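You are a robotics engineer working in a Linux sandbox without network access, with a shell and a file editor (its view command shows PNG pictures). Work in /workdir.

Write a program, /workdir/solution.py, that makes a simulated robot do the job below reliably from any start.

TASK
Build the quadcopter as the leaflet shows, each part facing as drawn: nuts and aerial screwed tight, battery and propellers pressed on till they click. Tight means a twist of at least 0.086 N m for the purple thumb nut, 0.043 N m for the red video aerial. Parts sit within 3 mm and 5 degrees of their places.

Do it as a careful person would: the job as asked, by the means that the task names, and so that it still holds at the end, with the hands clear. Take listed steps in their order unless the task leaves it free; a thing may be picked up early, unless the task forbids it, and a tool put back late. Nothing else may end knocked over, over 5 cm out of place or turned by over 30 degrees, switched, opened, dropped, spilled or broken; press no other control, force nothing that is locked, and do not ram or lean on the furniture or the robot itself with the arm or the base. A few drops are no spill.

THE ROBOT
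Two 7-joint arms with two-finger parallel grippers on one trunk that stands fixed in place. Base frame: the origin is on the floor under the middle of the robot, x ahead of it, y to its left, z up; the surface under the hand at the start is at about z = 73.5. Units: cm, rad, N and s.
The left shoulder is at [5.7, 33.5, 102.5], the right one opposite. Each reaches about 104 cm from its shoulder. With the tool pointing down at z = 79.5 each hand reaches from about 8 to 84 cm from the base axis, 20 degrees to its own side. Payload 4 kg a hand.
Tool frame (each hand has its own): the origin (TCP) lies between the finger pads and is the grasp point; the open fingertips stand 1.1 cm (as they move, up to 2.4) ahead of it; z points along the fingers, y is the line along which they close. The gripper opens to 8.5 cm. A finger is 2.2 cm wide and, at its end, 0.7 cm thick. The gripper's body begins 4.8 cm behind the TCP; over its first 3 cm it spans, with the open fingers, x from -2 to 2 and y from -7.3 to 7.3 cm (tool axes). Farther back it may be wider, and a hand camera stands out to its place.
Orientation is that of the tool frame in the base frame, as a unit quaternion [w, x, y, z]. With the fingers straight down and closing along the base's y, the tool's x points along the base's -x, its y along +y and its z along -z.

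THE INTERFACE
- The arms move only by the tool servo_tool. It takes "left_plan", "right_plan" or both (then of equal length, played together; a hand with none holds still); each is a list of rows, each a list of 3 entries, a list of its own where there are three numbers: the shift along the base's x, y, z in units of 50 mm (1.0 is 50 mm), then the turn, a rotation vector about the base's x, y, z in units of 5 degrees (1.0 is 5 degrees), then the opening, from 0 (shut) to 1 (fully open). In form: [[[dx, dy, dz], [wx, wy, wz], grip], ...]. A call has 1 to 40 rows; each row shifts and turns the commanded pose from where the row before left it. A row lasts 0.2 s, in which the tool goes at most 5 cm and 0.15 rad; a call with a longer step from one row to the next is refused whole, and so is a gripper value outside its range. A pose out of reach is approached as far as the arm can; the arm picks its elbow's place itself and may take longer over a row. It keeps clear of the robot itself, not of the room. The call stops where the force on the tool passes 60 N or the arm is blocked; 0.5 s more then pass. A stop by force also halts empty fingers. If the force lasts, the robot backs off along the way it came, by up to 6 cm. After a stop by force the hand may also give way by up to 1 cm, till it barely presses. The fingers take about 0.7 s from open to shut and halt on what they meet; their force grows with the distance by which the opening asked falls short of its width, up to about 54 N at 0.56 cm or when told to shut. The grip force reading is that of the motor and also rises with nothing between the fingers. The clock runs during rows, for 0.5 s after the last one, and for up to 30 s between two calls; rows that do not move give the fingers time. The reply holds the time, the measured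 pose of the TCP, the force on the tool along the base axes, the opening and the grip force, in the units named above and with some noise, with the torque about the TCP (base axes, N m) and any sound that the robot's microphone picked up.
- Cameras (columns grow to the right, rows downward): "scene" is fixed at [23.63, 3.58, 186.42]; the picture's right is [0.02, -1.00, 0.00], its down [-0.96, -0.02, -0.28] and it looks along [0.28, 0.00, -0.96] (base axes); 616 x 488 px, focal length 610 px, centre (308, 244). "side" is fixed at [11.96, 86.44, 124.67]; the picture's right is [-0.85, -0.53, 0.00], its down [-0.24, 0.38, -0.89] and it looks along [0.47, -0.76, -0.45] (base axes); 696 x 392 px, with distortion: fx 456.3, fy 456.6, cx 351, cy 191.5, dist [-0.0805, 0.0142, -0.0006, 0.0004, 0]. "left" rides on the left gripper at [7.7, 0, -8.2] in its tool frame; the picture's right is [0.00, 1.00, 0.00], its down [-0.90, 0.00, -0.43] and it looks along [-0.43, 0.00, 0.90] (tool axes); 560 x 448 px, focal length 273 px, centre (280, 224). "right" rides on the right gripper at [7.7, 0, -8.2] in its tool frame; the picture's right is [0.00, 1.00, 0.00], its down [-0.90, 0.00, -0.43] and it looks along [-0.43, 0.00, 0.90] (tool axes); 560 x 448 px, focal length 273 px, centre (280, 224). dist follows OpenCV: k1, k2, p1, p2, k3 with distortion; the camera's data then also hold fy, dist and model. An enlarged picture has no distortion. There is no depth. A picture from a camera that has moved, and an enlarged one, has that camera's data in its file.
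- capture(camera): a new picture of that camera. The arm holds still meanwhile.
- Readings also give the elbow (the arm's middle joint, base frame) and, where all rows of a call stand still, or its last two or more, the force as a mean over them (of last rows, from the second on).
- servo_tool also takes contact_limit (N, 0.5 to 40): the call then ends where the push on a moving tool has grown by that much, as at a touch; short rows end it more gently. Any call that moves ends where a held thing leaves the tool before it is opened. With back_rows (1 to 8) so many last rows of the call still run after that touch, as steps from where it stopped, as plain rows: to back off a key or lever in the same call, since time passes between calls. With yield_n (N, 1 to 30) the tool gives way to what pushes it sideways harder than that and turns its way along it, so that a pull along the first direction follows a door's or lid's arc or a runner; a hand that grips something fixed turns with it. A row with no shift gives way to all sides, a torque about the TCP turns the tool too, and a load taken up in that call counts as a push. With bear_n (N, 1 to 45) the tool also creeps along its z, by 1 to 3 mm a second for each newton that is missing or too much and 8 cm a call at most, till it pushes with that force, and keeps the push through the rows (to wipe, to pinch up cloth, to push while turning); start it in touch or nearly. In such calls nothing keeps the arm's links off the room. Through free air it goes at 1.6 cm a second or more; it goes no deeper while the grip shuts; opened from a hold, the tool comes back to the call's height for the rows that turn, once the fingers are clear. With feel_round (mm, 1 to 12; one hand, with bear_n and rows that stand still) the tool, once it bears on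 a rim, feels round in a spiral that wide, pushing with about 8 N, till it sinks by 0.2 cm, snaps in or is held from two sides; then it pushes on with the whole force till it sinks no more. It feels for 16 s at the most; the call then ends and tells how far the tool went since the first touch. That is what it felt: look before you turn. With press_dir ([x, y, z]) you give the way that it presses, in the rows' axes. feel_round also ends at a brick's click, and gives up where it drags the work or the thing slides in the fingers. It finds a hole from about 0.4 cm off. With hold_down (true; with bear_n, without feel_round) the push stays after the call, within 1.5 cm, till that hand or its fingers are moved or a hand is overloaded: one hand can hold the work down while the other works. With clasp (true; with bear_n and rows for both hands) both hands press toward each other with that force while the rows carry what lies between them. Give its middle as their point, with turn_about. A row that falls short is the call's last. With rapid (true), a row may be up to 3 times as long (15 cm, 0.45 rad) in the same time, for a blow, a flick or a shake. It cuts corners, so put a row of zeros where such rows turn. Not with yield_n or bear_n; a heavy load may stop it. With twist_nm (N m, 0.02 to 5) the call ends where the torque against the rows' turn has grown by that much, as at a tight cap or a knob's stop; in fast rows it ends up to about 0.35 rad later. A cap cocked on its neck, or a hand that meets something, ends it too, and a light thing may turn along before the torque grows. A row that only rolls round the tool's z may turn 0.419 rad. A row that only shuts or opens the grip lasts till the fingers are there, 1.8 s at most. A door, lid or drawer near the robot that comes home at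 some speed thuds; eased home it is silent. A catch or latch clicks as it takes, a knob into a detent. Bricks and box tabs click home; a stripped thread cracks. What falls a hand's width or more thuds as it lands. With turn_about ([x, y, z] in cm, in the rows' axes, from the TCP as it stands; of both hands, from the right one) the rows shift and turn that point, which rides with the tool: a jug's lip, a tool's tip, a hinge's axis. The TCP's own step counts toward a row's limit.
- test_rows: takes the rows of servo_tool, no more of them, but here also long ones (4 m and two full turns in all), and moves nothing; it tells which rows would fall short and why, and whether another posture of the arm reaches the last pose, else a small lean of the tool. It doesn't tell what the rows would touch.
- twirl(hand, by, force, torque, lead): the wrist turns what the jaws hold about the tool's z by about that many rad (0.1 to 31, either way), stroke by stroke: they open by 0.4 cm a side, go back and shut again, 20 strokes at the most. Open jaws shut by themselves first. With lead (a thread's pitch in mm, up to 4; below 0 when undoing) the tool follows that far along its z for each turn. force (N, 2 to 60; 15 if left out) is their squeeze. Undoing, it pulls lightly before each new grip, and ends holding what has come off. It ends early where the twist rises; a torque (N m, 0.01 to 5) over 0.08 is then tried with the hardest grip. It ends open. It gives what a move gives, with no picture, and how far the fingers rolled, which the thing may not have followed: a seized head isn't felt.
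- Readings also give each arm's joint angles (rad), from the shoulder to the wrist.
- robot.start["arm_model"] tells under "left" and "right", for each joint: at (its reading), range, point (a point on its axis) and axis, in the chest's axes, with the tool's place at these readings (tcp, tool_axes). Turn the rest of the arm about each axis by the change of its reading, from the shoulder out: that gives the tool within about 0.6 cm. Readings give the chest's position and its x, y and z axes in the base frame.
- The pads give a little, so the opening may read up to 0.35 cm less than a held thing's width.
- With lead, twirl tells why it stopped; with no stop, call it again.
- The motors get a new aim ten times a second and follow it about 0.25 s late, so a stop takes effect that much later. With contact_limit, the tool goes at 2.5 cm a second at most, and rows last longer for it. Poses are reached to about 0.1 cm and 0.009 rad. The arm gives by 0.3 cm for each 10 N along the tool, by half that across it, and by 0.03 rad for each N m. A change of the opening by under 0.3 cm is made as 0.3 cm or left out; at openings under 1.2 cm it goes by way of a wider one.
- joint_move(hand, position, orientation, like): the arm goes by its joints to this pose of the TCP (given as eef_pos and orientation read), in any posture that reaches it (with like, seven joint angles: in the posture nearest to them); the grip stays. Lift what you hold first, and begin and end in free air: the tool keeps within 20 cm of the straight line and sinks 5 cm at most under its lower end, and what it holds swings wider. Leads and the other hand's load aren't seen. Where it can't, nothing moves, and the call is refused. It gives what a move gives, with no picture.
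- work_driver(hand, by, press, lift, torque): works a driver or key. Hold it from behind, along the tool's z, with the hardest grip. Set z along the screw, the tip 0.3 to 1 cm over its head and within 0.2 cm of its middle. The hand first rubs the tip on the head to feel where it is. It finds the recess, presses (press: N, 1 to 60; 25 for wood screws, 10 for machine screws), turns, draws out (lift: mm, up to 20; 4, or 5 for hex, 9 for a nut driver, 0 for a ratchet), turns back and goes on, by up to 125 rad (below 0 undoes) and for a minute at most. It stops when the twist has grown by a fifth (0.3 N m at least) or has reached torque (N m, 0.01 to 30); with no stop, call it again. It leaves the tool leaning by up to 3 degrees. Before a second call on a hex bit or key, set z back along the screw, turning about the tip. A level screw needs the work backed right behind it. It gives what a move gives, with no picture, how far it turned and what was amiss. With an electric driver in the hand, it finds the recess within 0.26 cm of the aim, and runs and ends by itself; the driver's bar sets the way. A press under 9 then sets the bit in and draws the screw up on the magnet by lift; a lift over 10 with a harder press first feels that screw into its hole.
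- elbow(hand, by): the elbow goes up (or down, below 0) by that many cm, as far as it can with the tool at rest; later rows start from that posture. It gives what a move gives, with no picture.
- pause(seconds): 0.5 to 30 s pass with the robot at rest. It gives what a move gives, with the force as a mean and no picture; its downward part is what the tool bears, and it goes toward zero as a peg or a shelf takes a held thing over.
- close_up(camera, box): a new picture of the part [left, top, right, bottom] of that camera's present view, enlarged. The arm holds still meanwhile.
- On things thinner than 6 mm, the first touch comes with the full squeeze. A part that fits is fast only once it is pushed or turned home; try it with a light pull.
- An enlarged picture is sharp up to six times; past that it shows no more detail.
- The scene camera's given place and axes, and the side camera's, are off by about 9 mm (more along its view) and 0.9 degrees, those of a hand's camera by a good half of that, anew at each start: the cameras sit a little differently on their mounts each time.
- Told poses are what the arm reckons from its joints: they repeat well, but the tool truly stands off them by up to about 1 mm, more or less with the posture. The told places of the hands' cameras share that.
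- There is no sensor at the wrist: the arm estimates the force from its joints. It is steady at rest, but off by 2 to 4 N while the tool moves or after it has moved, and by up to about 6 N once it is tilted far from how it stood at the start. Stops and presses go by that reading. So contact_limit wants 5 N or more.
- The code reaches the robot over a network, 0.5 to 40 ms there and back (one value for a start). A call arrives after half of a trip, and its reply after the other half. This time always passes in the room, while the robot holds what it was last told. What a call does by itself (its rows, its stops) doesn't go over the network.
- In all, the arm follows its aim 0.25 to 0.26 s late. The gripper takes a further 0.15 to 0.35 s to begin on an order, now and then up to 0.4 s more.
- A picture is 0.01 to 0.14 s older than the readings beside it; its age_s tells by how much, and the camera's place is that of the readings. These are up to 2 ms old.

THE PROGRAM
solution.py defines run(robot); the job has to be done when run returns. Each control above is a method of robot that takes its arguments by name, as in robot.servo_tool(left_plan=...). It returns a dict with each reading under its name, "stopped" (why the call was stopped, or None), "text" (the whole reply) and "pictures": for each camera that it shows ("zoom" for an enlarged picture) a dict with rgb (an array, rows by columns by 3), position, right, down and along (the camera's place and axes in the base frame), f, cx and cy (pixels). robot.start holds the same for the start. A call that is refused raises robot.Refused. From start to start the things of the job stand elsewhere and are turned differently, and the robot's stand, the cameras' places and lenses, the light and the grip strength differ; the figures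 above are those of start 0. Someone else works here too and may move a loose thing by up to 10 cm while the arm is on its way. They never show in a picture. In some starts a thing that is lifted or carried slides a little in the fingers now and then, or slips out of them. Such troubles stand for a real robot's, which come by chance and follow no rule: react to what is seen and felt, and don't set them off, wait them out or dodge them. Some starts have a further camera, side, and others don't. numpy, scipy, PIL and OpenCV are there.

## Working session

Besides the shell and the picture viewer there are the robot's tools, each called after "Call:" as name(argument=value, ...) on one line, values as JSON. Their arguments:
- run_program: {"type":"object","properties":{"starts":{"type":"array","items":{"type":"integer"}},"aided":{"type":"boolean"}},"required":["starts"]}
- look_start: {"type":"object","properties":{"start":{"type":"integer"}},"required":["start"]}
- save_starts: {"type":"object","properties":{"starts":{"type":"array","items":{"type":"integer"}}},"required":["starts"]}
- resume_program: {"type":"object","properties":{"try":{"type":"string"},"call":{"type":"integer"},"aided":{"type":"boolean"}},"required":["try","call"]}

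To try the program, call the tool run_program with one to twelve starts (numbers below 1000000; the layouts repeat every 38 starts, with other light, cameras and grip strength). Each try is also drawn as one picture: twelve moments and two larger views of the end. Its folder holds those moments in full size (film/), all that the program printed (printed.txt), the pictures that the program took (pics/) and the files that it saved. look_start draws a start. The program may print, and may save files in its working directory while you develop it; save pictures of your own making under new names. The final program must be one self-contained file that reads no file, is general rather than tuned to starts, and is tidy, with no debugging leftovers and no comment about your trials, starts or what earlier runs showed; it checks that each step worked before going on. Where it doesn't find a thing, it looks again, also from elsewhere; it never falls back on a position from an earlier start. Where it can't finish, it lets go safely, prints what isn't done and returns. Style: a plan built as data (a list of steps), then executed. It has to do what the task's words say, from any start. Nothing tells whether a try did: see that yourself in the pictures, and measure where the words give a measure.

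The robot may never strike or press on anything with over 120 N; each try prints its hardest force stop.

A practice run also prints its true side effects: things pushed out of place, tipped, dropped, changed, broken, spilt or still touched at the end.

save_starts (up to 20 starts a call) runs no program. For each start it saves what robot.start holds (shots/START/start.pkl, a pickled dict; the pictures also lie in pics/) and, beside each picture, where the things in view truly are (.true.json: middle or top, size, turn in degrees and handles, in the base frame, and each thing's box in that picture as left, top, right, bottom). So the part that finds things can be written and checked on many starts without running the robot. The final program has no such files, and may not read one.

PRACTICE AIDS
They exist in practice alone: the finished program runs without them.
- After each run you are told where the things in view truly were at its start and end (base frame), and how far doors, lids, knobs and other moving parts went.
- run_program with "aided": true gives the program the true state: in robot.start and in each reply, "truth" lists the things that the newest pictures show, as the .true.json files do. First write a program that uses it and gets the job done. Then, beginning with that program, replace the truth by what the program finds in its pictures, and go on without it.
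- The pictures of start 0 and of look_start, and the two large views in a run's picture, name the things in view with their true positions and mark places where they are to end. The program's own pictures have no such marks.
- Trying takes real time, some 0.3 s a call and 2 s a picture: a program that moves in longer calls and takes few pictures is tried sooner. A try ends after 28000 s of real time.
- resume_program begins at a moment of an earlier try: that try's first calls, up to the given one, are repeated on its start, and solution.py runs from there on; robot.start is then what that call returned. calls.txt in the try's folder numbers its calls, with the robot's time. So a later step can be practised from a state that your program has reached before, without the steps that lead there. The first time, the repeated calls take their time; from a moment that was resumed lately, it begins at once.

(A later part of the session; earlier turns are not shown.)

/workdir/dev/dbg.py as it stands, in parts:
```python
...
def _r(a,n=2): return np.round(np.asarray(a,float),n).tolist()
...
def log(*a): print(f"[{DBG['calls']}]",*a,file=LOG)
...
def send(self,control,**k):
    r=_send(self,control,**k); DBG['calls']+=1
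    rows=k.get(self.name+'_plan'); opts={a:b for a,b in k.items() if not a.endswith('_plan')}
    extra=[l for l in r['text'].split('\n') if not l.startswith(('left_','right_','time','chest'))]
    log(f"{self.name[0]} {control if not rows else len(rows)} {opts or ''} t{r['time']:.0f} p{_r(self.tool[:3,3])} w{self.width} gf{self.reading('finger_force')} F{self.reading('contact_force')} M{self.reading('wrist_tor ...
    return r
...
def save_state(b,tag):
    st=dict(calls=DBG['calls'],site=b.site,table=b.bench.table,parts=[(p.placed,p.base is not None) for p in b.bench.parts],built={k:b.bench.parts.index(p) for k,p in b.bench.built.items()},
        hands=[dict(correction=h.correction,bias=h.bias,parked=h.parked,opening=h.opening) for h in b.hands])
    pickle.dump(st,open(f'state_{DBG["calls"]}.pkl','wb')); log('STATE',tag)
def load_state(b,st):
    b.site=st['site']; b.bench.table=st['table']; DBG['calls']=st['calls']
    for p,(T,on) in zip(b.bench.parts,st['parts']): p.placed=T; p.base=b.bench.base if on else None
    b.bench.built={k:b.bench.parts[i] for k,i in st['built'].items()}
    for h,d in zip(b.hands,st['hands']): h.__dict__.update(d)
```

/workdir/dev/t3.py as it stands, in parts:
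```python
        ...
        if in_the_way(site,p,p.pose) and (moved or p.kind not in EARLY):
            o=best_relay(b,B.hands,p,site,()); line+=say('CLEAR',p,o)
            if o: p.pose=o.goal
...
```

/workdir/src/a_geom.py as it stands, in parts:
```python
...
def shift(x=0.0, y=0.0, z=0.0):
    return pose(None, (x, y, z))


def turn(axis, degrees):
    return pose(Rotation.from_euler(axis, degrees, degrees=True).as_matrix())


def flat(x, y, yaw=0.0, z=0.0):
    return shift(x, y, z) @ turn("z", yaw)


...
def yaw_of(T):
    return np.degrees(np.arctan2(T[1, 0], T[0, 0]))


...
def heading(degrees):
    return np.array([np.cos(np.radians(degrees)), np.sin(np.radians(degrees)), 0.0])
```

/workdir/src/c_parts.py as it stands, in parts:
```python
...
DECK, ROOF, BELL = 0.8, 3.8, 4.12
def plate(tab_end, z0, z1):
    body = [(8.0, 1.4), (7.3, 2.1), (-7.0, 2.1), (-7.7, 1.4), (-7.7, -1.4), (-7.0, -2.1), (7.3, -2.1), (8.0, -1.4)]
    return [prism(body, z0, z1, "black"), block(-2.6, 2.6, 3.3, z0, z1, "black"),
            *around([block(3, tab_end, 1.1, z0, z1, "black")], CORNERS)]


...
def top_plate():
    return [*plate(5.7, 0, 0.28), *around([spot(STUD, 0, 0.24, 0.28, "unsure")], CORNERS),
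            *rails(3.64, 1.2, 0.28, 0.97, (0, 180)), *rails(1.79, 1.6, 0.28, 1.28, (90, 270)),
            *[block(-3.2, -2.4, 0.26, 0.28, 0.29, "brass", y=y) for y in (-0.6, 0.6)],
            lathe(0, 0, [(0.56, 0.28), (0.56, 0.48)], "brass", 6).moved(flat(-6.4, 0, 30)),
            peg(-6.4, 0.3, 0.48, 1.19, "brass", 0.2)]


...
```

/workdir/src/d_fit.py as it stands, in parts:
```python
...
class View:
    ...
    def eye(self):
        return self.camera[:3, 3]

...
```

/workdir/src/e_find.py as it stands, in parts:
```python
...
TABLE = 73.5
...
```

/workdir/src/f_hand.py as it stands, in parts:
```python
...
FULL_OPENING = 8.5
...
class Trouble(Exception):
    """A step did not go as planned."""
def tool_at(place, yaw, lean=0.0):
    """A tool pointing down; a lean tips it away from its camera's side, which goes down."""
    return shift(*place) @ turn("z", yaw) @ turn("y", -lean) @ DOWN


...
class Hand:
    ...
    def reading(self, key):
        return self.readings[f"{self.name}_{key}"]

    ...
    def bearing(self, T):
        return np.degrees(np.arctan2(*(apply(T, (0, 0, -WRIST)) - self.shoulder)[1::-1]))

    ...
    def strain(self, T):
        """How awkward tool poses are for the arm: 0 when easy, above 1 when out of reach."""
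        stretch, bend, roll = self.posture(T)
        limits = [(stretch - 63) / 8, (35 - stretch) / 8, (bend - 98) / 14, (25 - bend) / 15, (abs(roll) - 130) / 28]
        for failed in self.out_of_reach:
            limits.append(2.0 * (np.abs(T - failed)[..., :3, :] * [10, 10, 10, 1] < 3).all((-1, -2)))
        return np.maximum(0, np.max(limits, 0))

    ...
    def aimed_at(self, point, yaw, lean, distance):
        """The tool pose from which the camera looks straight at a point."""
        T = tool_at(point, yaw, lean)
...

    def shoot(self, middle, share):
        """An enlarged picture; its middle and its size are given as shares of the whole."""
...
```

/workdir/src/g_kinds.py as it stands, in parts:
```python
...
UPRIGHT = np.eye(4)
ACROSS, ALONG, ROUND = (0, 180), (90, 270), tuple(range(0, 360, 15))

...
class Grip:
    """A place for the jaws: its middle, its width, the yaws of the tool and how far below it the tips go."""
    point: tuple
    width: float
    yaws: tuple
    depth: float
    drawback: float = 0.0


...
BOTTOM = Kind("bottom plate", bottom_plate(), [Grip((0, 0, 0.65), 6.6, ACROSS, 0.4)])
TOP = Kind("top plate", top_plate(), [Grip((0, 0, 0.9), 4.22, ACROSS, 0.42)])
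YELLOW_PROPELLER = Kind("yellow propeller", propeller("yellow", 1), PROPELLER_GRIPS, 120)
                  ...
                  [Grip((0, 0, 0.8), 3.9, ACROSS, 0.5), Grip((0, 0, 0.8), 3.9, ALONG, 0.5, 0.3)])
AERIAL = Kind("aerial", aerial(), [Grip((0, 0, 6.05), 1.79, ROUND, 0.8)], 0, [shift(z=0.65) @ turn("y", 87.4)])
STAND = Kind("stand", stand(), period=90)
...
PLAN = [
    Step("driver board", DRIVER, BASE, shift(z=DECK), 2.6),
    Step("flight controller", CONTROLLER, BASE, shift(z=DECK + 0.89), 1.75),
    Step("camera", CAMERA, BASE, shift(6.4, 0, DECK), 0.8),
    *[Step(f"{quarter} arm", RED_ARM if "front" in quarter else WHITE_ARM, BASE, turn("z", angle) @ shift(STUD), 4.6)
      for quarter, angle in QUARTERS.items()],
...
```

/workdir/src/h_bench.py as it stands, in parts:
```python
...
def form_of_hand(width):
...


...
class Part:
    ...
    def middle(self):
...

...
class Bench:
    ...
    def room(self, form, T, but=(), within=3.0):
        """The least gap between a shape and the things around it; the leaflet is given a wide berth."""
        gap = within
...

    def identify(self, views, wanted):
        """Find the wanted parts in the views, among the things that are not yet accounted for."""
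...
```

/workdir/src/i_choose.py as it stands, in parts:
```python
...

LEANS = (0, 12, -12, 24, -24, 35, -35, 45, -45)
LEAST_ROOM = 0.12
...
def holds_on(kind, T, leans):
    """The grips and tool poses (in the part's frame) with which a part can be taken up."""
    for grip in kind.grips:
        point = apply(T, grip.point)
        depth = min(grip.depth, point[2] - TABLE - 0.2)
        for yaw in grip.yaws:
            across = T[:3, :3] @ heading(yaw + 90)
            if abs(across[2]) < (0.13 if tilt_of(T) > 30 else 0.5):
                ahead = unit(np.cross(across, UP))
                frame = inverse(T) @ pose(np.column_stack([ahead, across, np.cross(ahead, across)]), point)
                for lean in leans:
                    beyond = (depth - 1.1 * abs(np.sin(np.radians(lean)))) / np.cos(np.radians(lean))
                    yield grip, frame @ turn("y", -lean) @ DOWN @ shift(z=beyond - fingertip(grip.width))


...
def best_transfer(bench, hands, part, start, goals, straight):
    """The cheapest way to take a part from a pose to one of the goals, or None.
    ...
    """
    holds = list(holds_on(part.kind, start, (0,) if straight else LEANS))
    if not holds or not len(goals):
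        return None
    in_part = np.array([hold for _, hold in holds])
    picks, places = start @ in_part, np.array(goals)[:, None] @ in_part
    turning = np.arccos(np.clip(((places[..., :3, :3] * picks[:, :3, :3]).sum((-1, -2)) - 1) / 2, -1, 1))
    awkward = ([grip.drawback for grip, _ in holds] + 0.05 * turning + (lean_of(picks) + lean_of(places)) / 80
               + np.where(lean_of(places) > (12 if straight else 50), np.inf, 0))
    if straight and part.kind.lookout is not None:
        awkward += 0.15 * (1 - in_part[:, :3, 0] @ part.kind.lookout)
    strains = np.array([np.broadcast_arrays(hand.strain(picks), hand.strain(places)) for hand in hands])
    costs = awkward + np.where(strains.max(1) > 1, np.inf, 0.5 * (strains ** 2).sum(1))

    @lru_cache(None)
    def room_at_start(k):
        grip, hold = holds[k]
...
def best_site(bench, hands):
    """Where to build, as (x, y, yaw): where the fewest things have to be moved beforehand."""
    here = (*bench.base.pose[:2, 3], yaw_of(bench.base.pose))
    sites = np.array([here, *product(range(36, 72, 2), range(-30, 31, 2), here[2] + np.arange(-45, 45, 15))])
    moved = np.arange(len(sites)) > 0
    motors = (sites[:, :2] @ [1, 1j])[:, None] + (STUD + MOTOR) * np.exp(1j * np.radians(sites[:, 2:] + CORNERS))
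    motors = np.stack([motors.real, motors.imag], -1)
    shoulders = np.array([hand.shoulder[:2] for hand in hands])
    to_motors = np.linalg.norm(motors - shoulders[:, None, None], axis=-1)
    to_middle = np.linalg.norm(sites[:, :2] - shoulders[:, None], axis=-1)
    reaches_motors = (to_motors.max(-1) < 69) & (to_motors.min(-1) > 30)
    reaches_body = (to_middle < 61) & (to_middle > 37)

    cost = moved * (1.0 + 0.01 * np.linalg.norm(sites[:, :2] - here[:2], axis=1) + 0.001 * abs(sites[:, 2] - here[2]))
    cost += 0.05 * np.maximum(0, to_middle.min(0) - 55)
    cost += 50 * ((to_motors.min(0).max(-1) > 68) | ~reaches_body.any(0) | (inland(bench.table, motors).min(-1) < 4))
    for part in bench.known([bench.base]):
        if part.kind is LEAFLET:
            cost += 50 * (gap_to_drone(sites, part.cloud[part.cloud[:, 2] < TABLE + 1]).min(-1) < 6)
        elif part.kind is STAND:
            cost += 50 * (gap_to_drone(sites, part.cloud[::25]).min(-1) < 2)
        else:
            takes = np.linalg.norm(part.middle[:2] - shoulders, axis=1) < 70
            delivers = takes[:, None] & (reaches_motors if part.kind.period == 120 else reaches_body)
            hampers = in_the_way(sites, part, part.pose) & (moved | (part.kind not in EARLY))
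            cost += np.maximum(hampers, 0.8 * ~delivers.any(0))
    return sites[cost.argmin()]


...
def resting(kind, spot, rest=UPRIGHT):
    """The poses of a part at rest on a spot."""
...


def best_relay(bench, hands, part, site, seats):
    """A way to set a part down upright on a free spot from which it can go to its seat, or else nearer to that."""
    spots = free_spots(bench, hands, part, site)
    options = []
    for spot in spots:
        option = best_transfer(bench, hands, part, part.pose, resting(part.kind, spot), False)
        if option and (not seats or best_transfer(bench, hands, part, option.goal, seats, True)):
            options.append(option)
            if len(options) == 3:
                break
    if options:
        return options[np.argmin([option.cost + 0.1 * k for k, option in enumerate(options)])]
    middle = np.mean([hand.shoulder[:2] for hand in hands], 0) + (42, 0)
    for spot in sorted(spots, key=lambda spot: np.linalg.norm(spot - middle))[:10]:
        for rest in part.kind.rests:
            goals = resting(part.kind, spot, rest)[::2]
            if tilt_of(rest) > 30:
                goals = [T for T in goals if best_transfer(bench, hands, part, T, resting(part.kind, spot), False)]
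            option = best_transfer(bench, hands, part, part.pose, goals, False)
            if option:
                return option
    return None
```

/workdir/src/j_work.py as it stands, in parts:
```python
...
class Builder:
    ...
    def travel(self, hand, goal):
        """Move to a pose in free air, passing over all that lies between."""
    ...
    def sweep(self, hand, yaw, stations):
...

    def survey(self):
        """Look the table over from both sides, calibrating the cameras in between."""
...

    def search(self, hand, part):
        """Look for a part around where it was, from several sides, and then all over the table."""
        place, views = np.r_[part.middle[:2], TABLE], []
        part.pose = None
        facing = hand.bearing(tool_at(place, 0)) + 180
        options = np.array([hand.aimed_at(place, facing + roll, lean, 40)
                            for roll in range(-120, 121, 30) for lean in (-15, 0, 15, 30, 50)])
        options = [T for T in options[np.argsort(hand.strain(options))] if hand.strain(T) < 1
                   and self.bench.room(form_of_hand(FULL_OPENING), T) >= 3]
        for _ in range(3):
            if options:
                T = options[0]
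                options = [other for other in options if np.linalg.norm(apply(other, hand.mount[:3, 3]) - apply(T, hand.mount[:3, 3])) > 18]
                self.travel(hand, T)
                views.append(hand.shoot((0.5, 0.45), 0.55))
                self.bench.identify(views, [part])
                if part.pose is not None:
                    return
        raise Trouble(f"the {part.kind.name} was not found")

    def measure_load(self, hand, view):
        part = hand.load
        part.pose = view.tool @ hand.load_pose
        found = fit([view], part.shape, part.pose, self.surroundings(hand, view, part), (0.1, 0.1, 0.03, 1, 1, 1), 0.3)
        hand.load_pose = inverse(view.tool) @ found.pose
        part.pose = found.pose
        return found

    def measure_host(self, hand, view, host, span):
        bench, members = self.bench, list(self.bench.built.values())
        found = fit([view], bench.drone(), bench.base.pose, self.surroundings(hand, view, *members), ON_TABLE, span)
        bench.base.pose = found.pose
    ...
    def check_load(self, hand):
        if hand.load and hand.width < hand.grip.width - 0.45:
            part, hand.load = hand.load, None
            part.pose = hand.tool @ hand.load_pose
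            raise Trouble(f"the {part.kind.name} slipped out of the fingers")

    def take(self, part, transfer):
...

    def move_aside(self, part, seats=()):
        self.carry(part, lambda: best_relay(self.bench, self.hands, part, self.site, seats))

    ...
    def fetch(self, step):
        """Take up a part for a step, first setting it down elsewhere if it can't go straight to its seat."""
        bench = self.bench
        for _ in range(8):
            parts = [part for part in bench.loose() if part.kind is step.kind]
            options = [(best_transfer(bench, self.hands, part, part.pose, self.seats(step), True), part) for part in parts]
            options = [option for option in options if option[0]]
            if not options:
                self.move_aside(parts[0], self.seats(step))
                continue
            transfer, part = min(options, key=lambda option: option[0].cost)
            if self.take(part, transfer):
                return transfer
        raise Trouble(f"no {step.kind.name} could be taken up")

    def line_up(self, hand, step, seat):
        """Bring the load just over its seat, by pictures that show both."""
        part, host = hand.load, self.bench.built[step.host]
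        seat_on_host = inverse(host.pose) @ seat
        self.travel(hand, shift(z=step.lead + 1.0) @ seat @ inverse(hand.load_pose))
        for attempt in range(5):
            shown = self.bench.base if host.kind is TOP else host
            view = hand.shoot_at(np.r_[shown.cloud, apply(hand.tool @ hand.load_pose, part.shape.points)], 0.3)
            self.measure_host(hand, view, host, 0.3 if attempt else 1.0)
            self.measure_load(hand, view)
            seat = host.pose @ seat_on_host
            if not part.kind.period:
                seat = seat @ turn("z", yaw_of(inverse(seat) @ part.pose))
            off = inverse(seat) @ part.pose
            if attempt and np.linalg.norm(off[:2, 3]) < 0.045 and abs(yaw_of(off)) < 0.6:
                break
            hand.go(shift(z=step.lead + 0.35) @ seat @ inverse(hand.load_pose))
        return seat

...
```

View /workdir/dev/m.png

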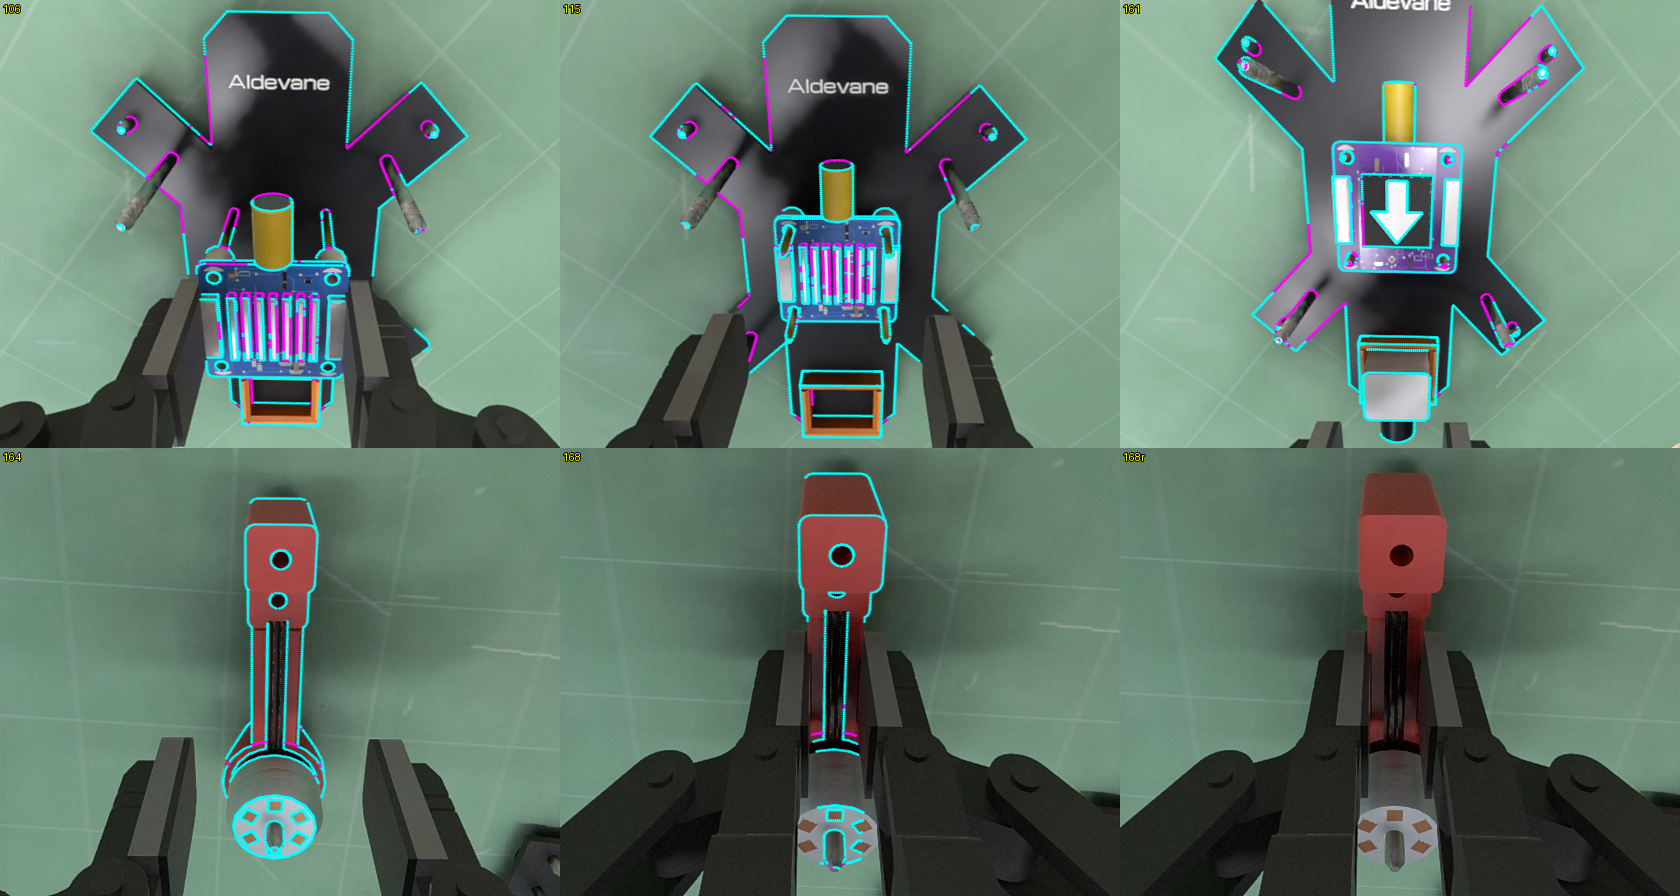

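```bash
cd /workdir && mkdir -p bak && cat > dev/snap.sh <<'E'
#!/bin/bash
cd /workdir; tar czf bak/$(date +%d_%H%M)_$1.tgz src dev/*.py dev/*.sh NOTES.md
E
chmod +x dev/snap.sh; dev/snap.sh first
python - <<'E'
p='src/g_kinds.py'; s=open(p).read()
s=s.replace('''ACROSS, ALONG, ROUND = (0, 180), (90, 270), tuple(range(0, 360, 15))''','''ACROSS, ALONG, ENDWISE = ([axis, -axis] for axis in np.eye(3)[[1, 0, 2]])
ROUND = [heading(angle) for angle in range(0, 360, 15)]''')
s=s.replace("its width, the yaws of the tool and how far below it the tips go","its width, the lines to close along and how far below it the tips go").replace("    yaws: tuple\n","    lines: list\n")
s=s.replace("[Grip((0, 0, 6.05), 1.79, ROUND, 0.8)], 0, [shift","[Grip((0, 0, 6.05), 1.79, ROUND, 0.8), Grip((0, 0, 3.6), 7.21, ENDWISE, 0.6, 0.8)],\n              0, [shift")
s=s.replace("top_plate(), [Grip((0, 0, 0.9), 4.22, ACROSS, 0.42)])","top_plate(), [Grip((0, 0, 0.9), 4.22, ACROSS, 0.42), Grip((0, 0, 0.75), 7.92, ALONG, 0.3, 1.0)])")
s=s.replace("shift(z=DECK), 2.6)","shift(z=0.91), 2.5)").replace("shift(z=DECK + 0.89), 1.75)","shift(z=1.86), 1.55)").replace("shift(6.4, 0, DECK), 0.8)","shift(6.4, 0, 0.89), 0.75)")
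s=s.rstrip('\n')+'''


def place_in_drone(step):
    """A step's seat in the frame of the bottom plate."""
    host = [other for other in PLAN if other.name == step.host]
    return place_in_drone(host[0]) @ step.seat if host else step.seat


'''
open(p,'w').write(s)

p='src/i_choose.py'; s=open(p).read()
s=s.replace('''        for yaw in grip.yaws:
            across = T[:3, :3] @ heading(yaw + 90)
''','''        for across in grip.lines @ T[:3, :3].T:
''')
s=s.replace("LEANS = (0, 12, -12, 24, -24, 35, -35, 45, -45)","LEANS = (0, 12, -12, 24, -24, 35, -35, 45, -45, 52, -52)")
s=s.replace("(12 if straight else 50)","(12 if straight else 55)")
s=s.replace('''    cost += 0.05 * np.maximum''','''    takes = np.linalg.norm(here[:2] - shoulders, axis=1) < 73
    cost += moved * ~(takes[:, None] & (to_middle < 69)).any(0)
    cost += 0.05 * np.maximum''')
s=s.replace('''        option = best_transfer(bench, hands, part, part.pose, resting(part.kind, spot), False)
        if option and (not seats or best_transfer(bench, hands, part, option.goal, seats, True)):
            options.append(option)
''','''        option = best_transfer(bench, hands, part, part.pose, resting(part.kind, spot), False)
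        if option and best_transfer(bench, hands, part, option.goal, seats, True):
            options.append(option)
''')
open(p,'w').write(s)

p='src/f_hand.py'; s=open(p).read()
s=s.replace("(stretch - 63) / 8","(stretch - 63) / 9")
open(p,'w').write(s)

p='src/j_work.py'; s=open(p).read()
a=s.index("    def search(self"); b=s.index("    def measure_load")
s=s[:a]+'''    def search(self, hand, part):
        """Look for a part around where it was, from several sides, and then all over the table."""
        place, views = np.r_[part.middle[:2], TABLE], []
        part.pose = None
        facing = hand.bearing(tool_at(place, 0)) + 180
        options = np.array([hand.aimed_at(place, facing + roll, lean, 42)
                            for roll in range(-120, 121, 30) for lean in (0, 15, -10, 30, 50)])
        options = [T for T in options[np.argsort(hand.strain(options), kind="stable")]
                   if hand.strain(T) < 1 and self.bench.room(form_of_hand(FULL_OPENING), T) >= 3]
        hand.opening = FULL_OPENING
        while options and len(views) < 3:
            self.travel(hand, options[0])
            views.append(hand.shoot((0.5, 0.45), 0.6))
            self.bench.identify(views, [part])
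            if part.pose is not None:
                return
            options = [T for T in options if np.linalg.norm((T @ hand.mount)[:3, 3] - views[-1].eye) > 18]
        self.look_again([part])

    def look_again(self, parts):
        """Look the whole table over for parts that are lost."""
        views = []
        for hand in self.hands:
            hand.opening = FULL_OPENING
            views += self.sweep(hand, 90, (5, 30)) + self.sweep(hand, -90, (56, 30))
        self.bench.identify(views, parts)
        for part in parts:
            if part.pose is None:
                raise Trouble(f"the {part.kind.name} was not found")

'''+s[b:]
s=s.replace('''            part.pose = hand.tool @ hand.load_pose
            raise Trouble(f"the {part.kind.name} slipped''','''            part.pose = hand.tool @ hand.load_pose
            self.search(hand, part)
            raise Trouble(f"the {part.kind.name} slipped''')
s=s.replace('''    def move_aside(self, part, seats=()):
        self.carry''','''    def move_aside(self, part):
        step = next(step for step in PLAN if step.kind is part.kind and step.name not in self.bench.built)
        seats = [flat(*self.site, TABLE) @ place_in_drone(step) @ turn("z", spin) for spin in part.kind.spins]
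        self.carry''')
s=s.replace("self.move_aside(parts[0], self.seats(step))","self.move_aside(parts[0])")
s=s.replace("for attempt in range(5):\n            shown","for attempt in range(4):\n            shown").replace("< 0.045 and abs(yaw_of(off)) < 0.6","< 0.07 and abs(yaw_of(off)) < 0.7")
open(p,'w').write(s)

p='dev/dbg.py'; s=open(p).read()
s=s.replace('''if not l.startswith(('left_','right_','time','chest'))]''','''if not l.startswith(('left_','right_','time','chest','left joints','right joints'))]
    if not hasattr(self,'cmd') or r['stopped'] or not rows or set(opts)-{'contact_limit'}: self.cmd=np.array(self.reading('eef_pos'),float)
    else: self.cmd=self.cmd+5*np.sum([x[0] for x in rows],0)''')
s=s.replace('''w{self.width} gf{self.reading('finger_force')} F{self.reading('contact_force')} M{self.reading('wrist_torque')}"''','''e{_r(self.reading('eef_pos')-self.cmd)} w{self.width} F{self.reading('contact_force')}".replace(', ',',')''')
s=s.replace("    pickle.dump(st,open(f'state_","    st['start']={k:b.hands[0].robot.start[k] for k in ('arm_model','pictures','chest position')}\n    pickle.dump(st,open(f'state_")
s+='''class Proxy:
    def __init__(s,robot,extra): s.r=robot; s.start={**robot.start,**extra}
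    def __getattr__(s,k): return getattr(s.r,k)
def resumed(robot,path):
    st=pickle.load(open(path,'rb')); st['calls']+=1
    b=Builder(Proxy(robot,{**robot.pause(seconds=0.5),**st['start']})); load_state(b,st); return b
def attempt(f,*a):
    for k in range(4):
        try: return f(*a)
        except Trouble as t: print('trouble:',t); log('TROUBLE',t)
    raise RuntimeError('gave up')
'''
open(p,'w').write(s)
p='dev/t3.py'; s=open(p).read()
s=s.replace("o=best_relay(b,B.hands,p,site,());","st=next(x for x in PLAN if x.kind is p.kind); o=best_relay(b,B.hands,p,site,[goal@place_in_drone(st)@turn('z',a) for a in p.kind.spins]);")
open(p,'w').write(s)
E
cat > dev/x1.py <<'E'
def run(robot):
    b=Builder(robot)
    try:
        b.survey(); save_state(b,'surveyed')
        print([p.kind.name for p in b.bench.parts if p.pose is None])
        attempt(b.prepare_site); print('site',_r(b.site,1)); save_state(b,'site')
        for step in PLAN[:8]:
            attempt(b.mount,step); save_state(b,step.name)
    except Exception: traceback.print_exc(limit=-2)
E
dev/build.sh dev/dbg.py dev/x1.py; python dev/t3.py 0 12 15 19 22
```

```text
0 plate [61. -3.] 174 site [ 54.  -2. 204.] 0.1
     CLEAR:red arm(r0.1) CLEAR:camera(l0.0) MOVE:bottom (r0.0) l0.3 l0.5 l0.3 l0.4 r0.7 l0.7 l0.8 l0.0 l0.0 l0.0 l0.0 l0.1 RELAY:aerial(l1.5,35°) l0.0 RELAY:battery(l0.8,24°) l0.3 r0.0 r0.0 RELAY:yellow (r0.4,12°) r0.1 r0.2 3 s
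12 plate [ 54. -11.] 180 site [ 48. -10. 135.] 0.1
     CLEAR:driver (r2.0,45°) CLEAR:thumb n(l0.0) MOVE:bottom (r0.0) r0.3 r0.6 r0.3 l0.4 l0.6 r0.3 r0.7 l0.1 l0.0 l0.0 r0.0 l0.0 RELAY:aerial(l0.0) RELAY:aerial(l1.5,35°) r0.0 r0.3 r0.0 r0.0 r0.1 r0.1 30 s
15 plate [69.  9.] 173 site [ 60. -26. 173.] 0.1
     CLEAR:yellow (l0.6,24°) CLEAR:blue pr(r0.3,12°) MOVE:bottom (r0.7,12°) RELAY:driver (r0.0) r0.3 r0.6 RELAY:camera(r0.0) r0.4 RELAY:red arm(l0.3) r1.2 l0.9 r0.4 RELAY:white a(l0.6,12°) r1.0 RELAY:top pla(l0.4,12°) r0.2 r0.0 r0.0 RELAY:thumb n(l0.0) r0.4 RELAY:thumb n(l0.0) r0.5 RELAY:aerialNONE FAIL RELAY:battery(r0.6,12°) r0.3 r0.0 r0.0 RELAY:yellow (l0.0) r0.4 r0.4 9 s
19 plate [69.  5.] -180 site [  60.   22. -180.] 0.1
     CLEAR:red arm(r1.3,24°) CLEAR:white a(r0.8,24°) CLEAR:aerial(l0.2) CLEAR:thumb n(l0.0) MOVE:bottom (l0.2) RELAY:driver (r0.1) l0.6 l0.6 RELAY:camera(r0.3) l0.3 r0.5 RELAY:red arm(l0.8,24°) l0.4 l0.7 RELAY:white a(r0.2) l0.6 l0.2 l0.0 l0.0 l0.4 RELAY:thumb n(l0.6,24°) l0.0 RELAY:aerial(r1.2,35°) l0.0 l0.2 r0.1 l0.3 RELAY:yellow (r0.9,24°) l0.2 RELAY:blue pr(r0.7,24°) l0.2 6 s
22 plate [ 68. -16.] -80 site [ 60. -26. -65.] 0.1
     CLEAR:yellow (r0.0) CLEAR:flight (r0.0) MOVE:bottom (r0.0) r0.2 r0.4 RELAY:camera(r0.9,24°) r0.4 r0.6 RELAY:red arm(l0.0) r0.5 r0.6 l1.1 RELAY:top plaNONE FAIL r0.0 r0.0 r0.4 RELAY:thumb n(l0.4,12°) r0.3 RELAY:aerialNONE FAIL r0.3 r0.1 r0.0 RELAY:yellow (r0.7,24°) r0.0 r0.0 9 s
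```

Call:
run_program(starts=[0,2])

```text
start 0: the program ran to its end; ended at 411 s after 260 calls; force stops 0; side effects: none; picture: runs/013_start0/film.png
truly, at the start (base frame, cm): drone bottom plate middle [61.5, -3.2, 76.2], turned -95.0 degrees; blue motor driver board middle [43.8, 8.5, 74.1], turned 43.0 degrees; purple flight controller middle [44.7, -13.0, 74.1], turned 179.0 degrees; small drone camera middle [43.8, -5.0, 74.8], turned -30.0 degrees; drone top plate middle [52.3, 39.5, 74.1], turned -50.0 degrees; red motor arm middle [56.1, 9.8, 76.0], turned -51.0 degrees; red motor arm middle [67.6, 8.4, 76.0], turned -177.0 degrees; white motor arm middle [79.9, 35.4, 76.0], turned 51.0 degrees; white motor arm middle [59.0, 22.4, 76.0], turned -5.0 degrees; purple thumb nut middle [39.8, 34.3, 74.4], turned -135.0 degrees; purple thumb nut middle [49.4, 26.7, 74.4], turned -142.0 degrees; purple thumb nut middle [67.6, 52.0, 74.4], turned -59.0 degrees; purple thumb nut middle [46.1, 20.9, 74.4], turned -92.0 degrees; red video aerial middle [48.0, 46.7, 74.3], turned -57.0 degrees; grey flight battery middle [77.0, -5.1, 75.0], turned 29.0 degrees; yellow propeller middle [46.3, -26.8, 74.6], turned 5.0 degrees
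truly, at the end (base frame, cm): drone bottom plate middle [53.9, -1.7, 76.2], turned -141.0 degrees; blue motor driver board middle [54.5, -2.5, 75.0], turned -140.0 degrees; purple flight controller middle [54.0, -1.8, 76.0], turned -140.0 degrees; small drone camera middle [49.6, 3.6, 75.7], turned -141.0 degrees; drone top plate middle [53.9, -1.7, 78.1], turned -141.0 degrees; red motor arm middle [54.9, 7.2, 76.0], turned 84.0 degrees; red motor arm middle [45.0, -1.0, 76.0], turned 175.0 degrees; white motor arm middle [63.0, -2.7, 76.0], turned -6.0 degrees; white motor arm middle [53.1, -10.8, 76.0], turned -96.0 degrees; purple thumb nut middle [39.8, 34.3, 74.4], turned -135.0 degrees; purple thumb nut middle [49.4, 26.7, 74.4], turned -142.0 degrees; purple thumb nut middle [67.6, 52.0, 74.4], turned -59.0 degrees; purple thumb nut middle [46.1, 20.9, 74.4], turned -92.0 degrees; red video aerial middle [48.0, 46.7, 74.3], turned -57.0 degrees; grey flight battery middle [77.0, -5.1, 75.0], turned 29.0 degrees; yellow propeller middle [46.3, -26.8, 74.6], turned 5.0 degrees
[]
site [54.0, -2.0, 129.6]
   inspect driver board [0.05 0.01 0.02] 0.3 0.3 0.91
   inspect flight controller [-0. -0.  0.] 0.3 -0.0 0.98
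   inspect camera [-0.02  0.01  0.06] 0.5 -0.5 0.99
   inspect front left arm [ 0.   -0.03  0.06] 0.1 0.5 0.95
   inspect front right arm [-0.02 -0.04  0.01] 0.3 0.0 0.95
   inspect rear left arm [0.08 0.01 0.1 ] 0.2 -0.3 0.84
trouble: the white arm slipped out of the fingers
trouble: the white arm slipped out of the fingers
   inspect rear right arm [0.   0.04 0.06] 0.2 -0.3 1.0
   inspect top plate [0.01 0.01 0.03] 0.2 0.0 0.9

start 2: the program ran to its end; ended at 459 s after 256 calls; force stops 0; side effects: none; picture: runs/013_start2/film.png
truly, at the start (base frame, cm): drone bottom plate middle [66.7, -12.9, 76.2], turned -101.0 degrees; blue motor driver board middle [49.9, 24.6, 74.1], turned -53.0 degrees; purple flight controller middle [56.2, 0.9, 74.1], turned 7.0 degrees; small drone camera middle [53.7, -17.2, 74.8], turned -12.0 degrees; drone top plate middle [55.1, 40.0, 74.1], turned -38.0 degrees; red motor arm middle [60.4, 21.6, 76.0], turned 17.0 degrees; red motor arm middle [44.8, 7.3, 76.0], turned -36.0 degrees; white motor arm middle [75.8, 2.2, 76.0], turned -63.0 degrees; white motor arm middle [62.0, 10.3, 76.0], turned 7.0 degrees; purple thumb nut middle [77.1, 15.9, 74.4], turned 126.0 degrees; purple thumb nut middle [82.0, 28.7, 74.4], turned 123.0 degrees; purple thumb nut middle [40.3, 14.5, 74.4], turned -159.0 degrees; purple thumb nut middle [86.5, 24.2, 74.4], turned -24.0 degrees; red video aerial middle [71.1, 27.3, 74.3], turned 133.0 degrees; grey flight battery middle [75.4, -28.3, 75.0], turned -60.0 degrees; yellow propeller middle [39.6, -18.9, 74.6], turned 139.0 degrees
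truly, at the end (base frame, cm): drone bottom plate middle [52.0, -4.0, 76.2], turned -101.0 degrees; blue motor driver board middle [52.9, -4.1, 75.0], turned -101.0 degrees; purple flight controller middle [50.1, 14.6, 75.1], turned -2.0 degrees; small drone camera middle [53.7, -17.2, 74.8], turned -12.0 degrees; drone top plate middle [55.1, 40.0, 74.1], turned -38.0 degrees; red motor arm middle [60.4, 21.6, 76.0], turned 17.0 degrees; red motor arm middle [46.1, -26.0, 76.0], turned -30.0 degrees; white motor arm middle [75.8, 2.2, 76.0], turned -63.0 degrees; white motor arm middle [62.0, 10.3, 76.0], turned 7.0 degrees; purple thumb nut middle [77.1, 15.9, 74.4], turned 126.0 degrees; purple thumb nut middle [82.0, 28.7, 74.4], turned 123.0 degrees; purple thumb nut middle [49.5, 13.3, 74.4], turned -159.0 degrees; purple thumb nut middle [86.5, 24.2, 74.4], turned -24.0 degrees; red video aerial middle [71.1, 27.3, 74.3], turned 133.0 degrees; grey flight battery middle [75.4, -28.3, 75.0], turned -60.0 degrees; yellow propeller middle [67.5, 40.7, 74.6], turned 135.0 degrees
['white arm']
site [52.0, -4.0, 169.6]
   inspect driver board [ 0.03 -0.01 -0.03] 0.2 -0.1 0.65
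trouble: no flight controller could be taken up
trouble: no flight controller could be taken up
trouble: no flight controller could be taken up
trouble: no flight controller could be taken up
Traceback (most recent call last):
  File "solution.py", line 1698, in run
    attempt(b.mount,step); save_state(b,step.name)
    ~~~~~~~^^^^^^^^^^^^^^
  File "solution.py", line 1690, in attempt
    raise RuntimeError('gave up')
RuntimeError: gave up
```

```bash
cd /workdir && cat > dev/lg.sh <<'E'
#!/bin/bash
# lg.sh RUN from to [width]: log lines between two call numbers
awk -v a=$2 -v b=$3 '{n=substr($1,2)+0} n>=a && n<=b' /workdir/runs/$1*/log.txt | sed 's/; the commanded pose is now the measured one//; s/contact_limit/cl/; s/ real [0-9]*//; s/, /,/g; s/-0\.0\([],]\)/0\1/g; s/0\.0\([],]\)/0\1/g' | cut -c1-${4:-170}
E
chmod +x dev/lg.sh; grep -n "stopped\|TROUBLE\|> take\|> search" runs/013_start0/log.txt | cut -c1-170 | tail -14; echo; dev/lg.sh 013_start2 50 400 | grep "stopped\|TROUBLE\|> take\|> search\|< spot\|set_down" | head -40; python - <<'E'
import re,numpy as np
E=[eval(m) for r in ('013_start0','013_start2') for m in re.findall(r' e(\[.*?\])',open(f'/workdir/runs/{r}/log.txt').read())]
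E=np.array(E); print(E.mean(0),E.std(0),abs(E).max(0))
E
```

```text
252:[160] > take red arm[66.0, -46.0, 76.0] right lean0 open3.1 cost0.62 real 168
283:[176] > take white arm[59.0, 22.5, 76.0] left lean0 open3.1 cost0.73 real 192
322:[197] > take white arm[79.8, 35.4, 76.0] left lean12 open3.1 cost0.51 real 216
340:[210] > take white arm[70.0, 40.0, 76.0] left lean0 open3.1 cost0.74 real 228
352:[218] l 17  t339 p[68.51,38.41,79.32] e[0.0,0.0,0.0] w0.0 F[-0.1,1.3,-0.6] stopped in row 1 (left hand): the held thing left the tool; the commanded pose is now the m
353:[218] > search left white arm[70.1, 40.0, 78.3] real 235
355:[220] TROUBLE the white arm slipped out of the fingers
358:[220] > take white arm[69.9, 40.3, 76.0] left lean0 open3.1 cost0.74 real 238
370:[228] l 17  t359 p[67.02,31.67,86.45] e[0.0,0.0,0.0] w0.0 F[1.7,0.4,-0.3] heard: thud stopped in row 6 (left hand): the held thing left the tool; the commanded pose i
371:[228] > search left white arm[68.9, 33.1, 85.6] real 246
373:[230] TROUBLE the white arm slipped out of the fingers
376:[230] > take white arm[71.3, 41.7, 76.0] left lean0 open3.1 cost0.75 real 250
406:[245] > take top plate[52.2, 39.5, 74.1] left lean0 open5.7 cost0.08 real 271
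425:[257] l 10 {'contact_limit': 8} t409 p[53.98,-1.8,81.35] e[0.0,0.0,0.0] w4.16 F[1.6,-1.5,0.2] stopped in row 7 (left hand): the force on the tool changed by as much a

[53] > take yellow propeller[42.1,-19.5,74.6] left lean0 open2.9 cost0.01
[55] < spot 1.0
[60] > set_down left 
[66] > take red arm[44.6,7.2,76.0] right lean0 open3.1 cost0.01
[69] < spot 1.0
[74] > set_down right 
[80] > take flight controller[56.1,0.9,74.1] left lean0 open5.4 cost0.01
[83] < spot 1.0
[88] > set_down left 
[92] l 7 {'cl': 6} t159 p[50.08,14.12,77.37] e[0,0,0] w3.88 F[-1.4,-0.7,1.3] stopped in row 3 (left hand): the force on the tool changed by as much as was asked; the comm
[94] > take bottom plate[66.5,-12.9,76.4] right lean0 open8.1 cost0.01
[97] < spot 1.0
[102] > set_down right 
[108] > take driver board[49.7,24.5,74.1] left lean0 open5.4 cost0.20
[111] < spot 1.0
[128] > take flight controller[50,14.0,74.1] left lean0 open5.4 cost0.51
[130] < spot 0.0
[130] > search left flight controller[50,14.0,74.1]
[132] > take flight controller[50.6,14.9,74.1] left lean0 open5.4 cost0.48
[134] < spot 0.0
[134] > search left flight controller[50.6,14.9,74.1]
[136] > take flight controller[50.5,15.0,74.1] left lean0 open5.4 cost0.48
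[138] < spot 0.0
[138] > search left flight controller[50.5,15.0,74.1]
[140] > take flight controller[50.5,14.9,74.1] left lean0 open5.4 cost0.48
[142] < spot 0.0
[142] > search left flight controller[50.5,14.9,74.1]
[144] > take flight controller[50.6,14.9,74.1] left lean0 open5.4 cost0.48
[146] < spot 0.0
[146] > search left flight controller[50.6,14.9,74.1]
[148] > take flight controller[50.6,14.9,74.1] left lean0 open5.4 cost0.48
[150] < spot 0.0
[150] > search left flight controller[50.6,14.9,74.1]
[152] > take flight controller[50.6,14.9,74.1] left lean0 open5.4 cost0.48
[154] < spot 0.0
[154] > search left flight controller[50.6,14.9,74.1]
[156] > take flight controller[50.6,15.0,74.1] left lean0 open5.4 cost0.48
[158] < spot 0.0
[158] > search left flight controller[50.6,15.0,74.1]
[160] TROUBLE no flight controller could be taken up
[-0.07550955  0.01484076 -0.135     ] [0.14160329 0.18784939 0.11967645] [0.4  0.46 0.74]
```

```bash
cd /workdir; ls; wc -l src/*.py dev/*.py
```

```text
__pycache__
bak
dev
pics
runs
shots
solution.py
src
start0
    76 src/a_geom.py
   136 src/b_solid.py
   139 src/c_parts.py
   194 src/d_fit.py
   176 src/e_find.py
   182 src/f_hand.py
    99 src/g_kinds.py
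   111 src/h_bench.py
   185 src/i_choose.py
   324 src/j_work.py
    88 dev/ba.py
    68 dev/dbg.py
    23 dev/lib.py
    32 dev/lib0.py
    37 dev/lib1.py
    17 dev/montage.py
    21 dev/ortho.py
    49 dev/pmodels.py
    28 dev/show.py
    21 dev/t1.py
    21 dev/t2.py
    27 dev/t3.py
     9 dev/x1.py
    16 dev/x_collect.py
  2079 total
```

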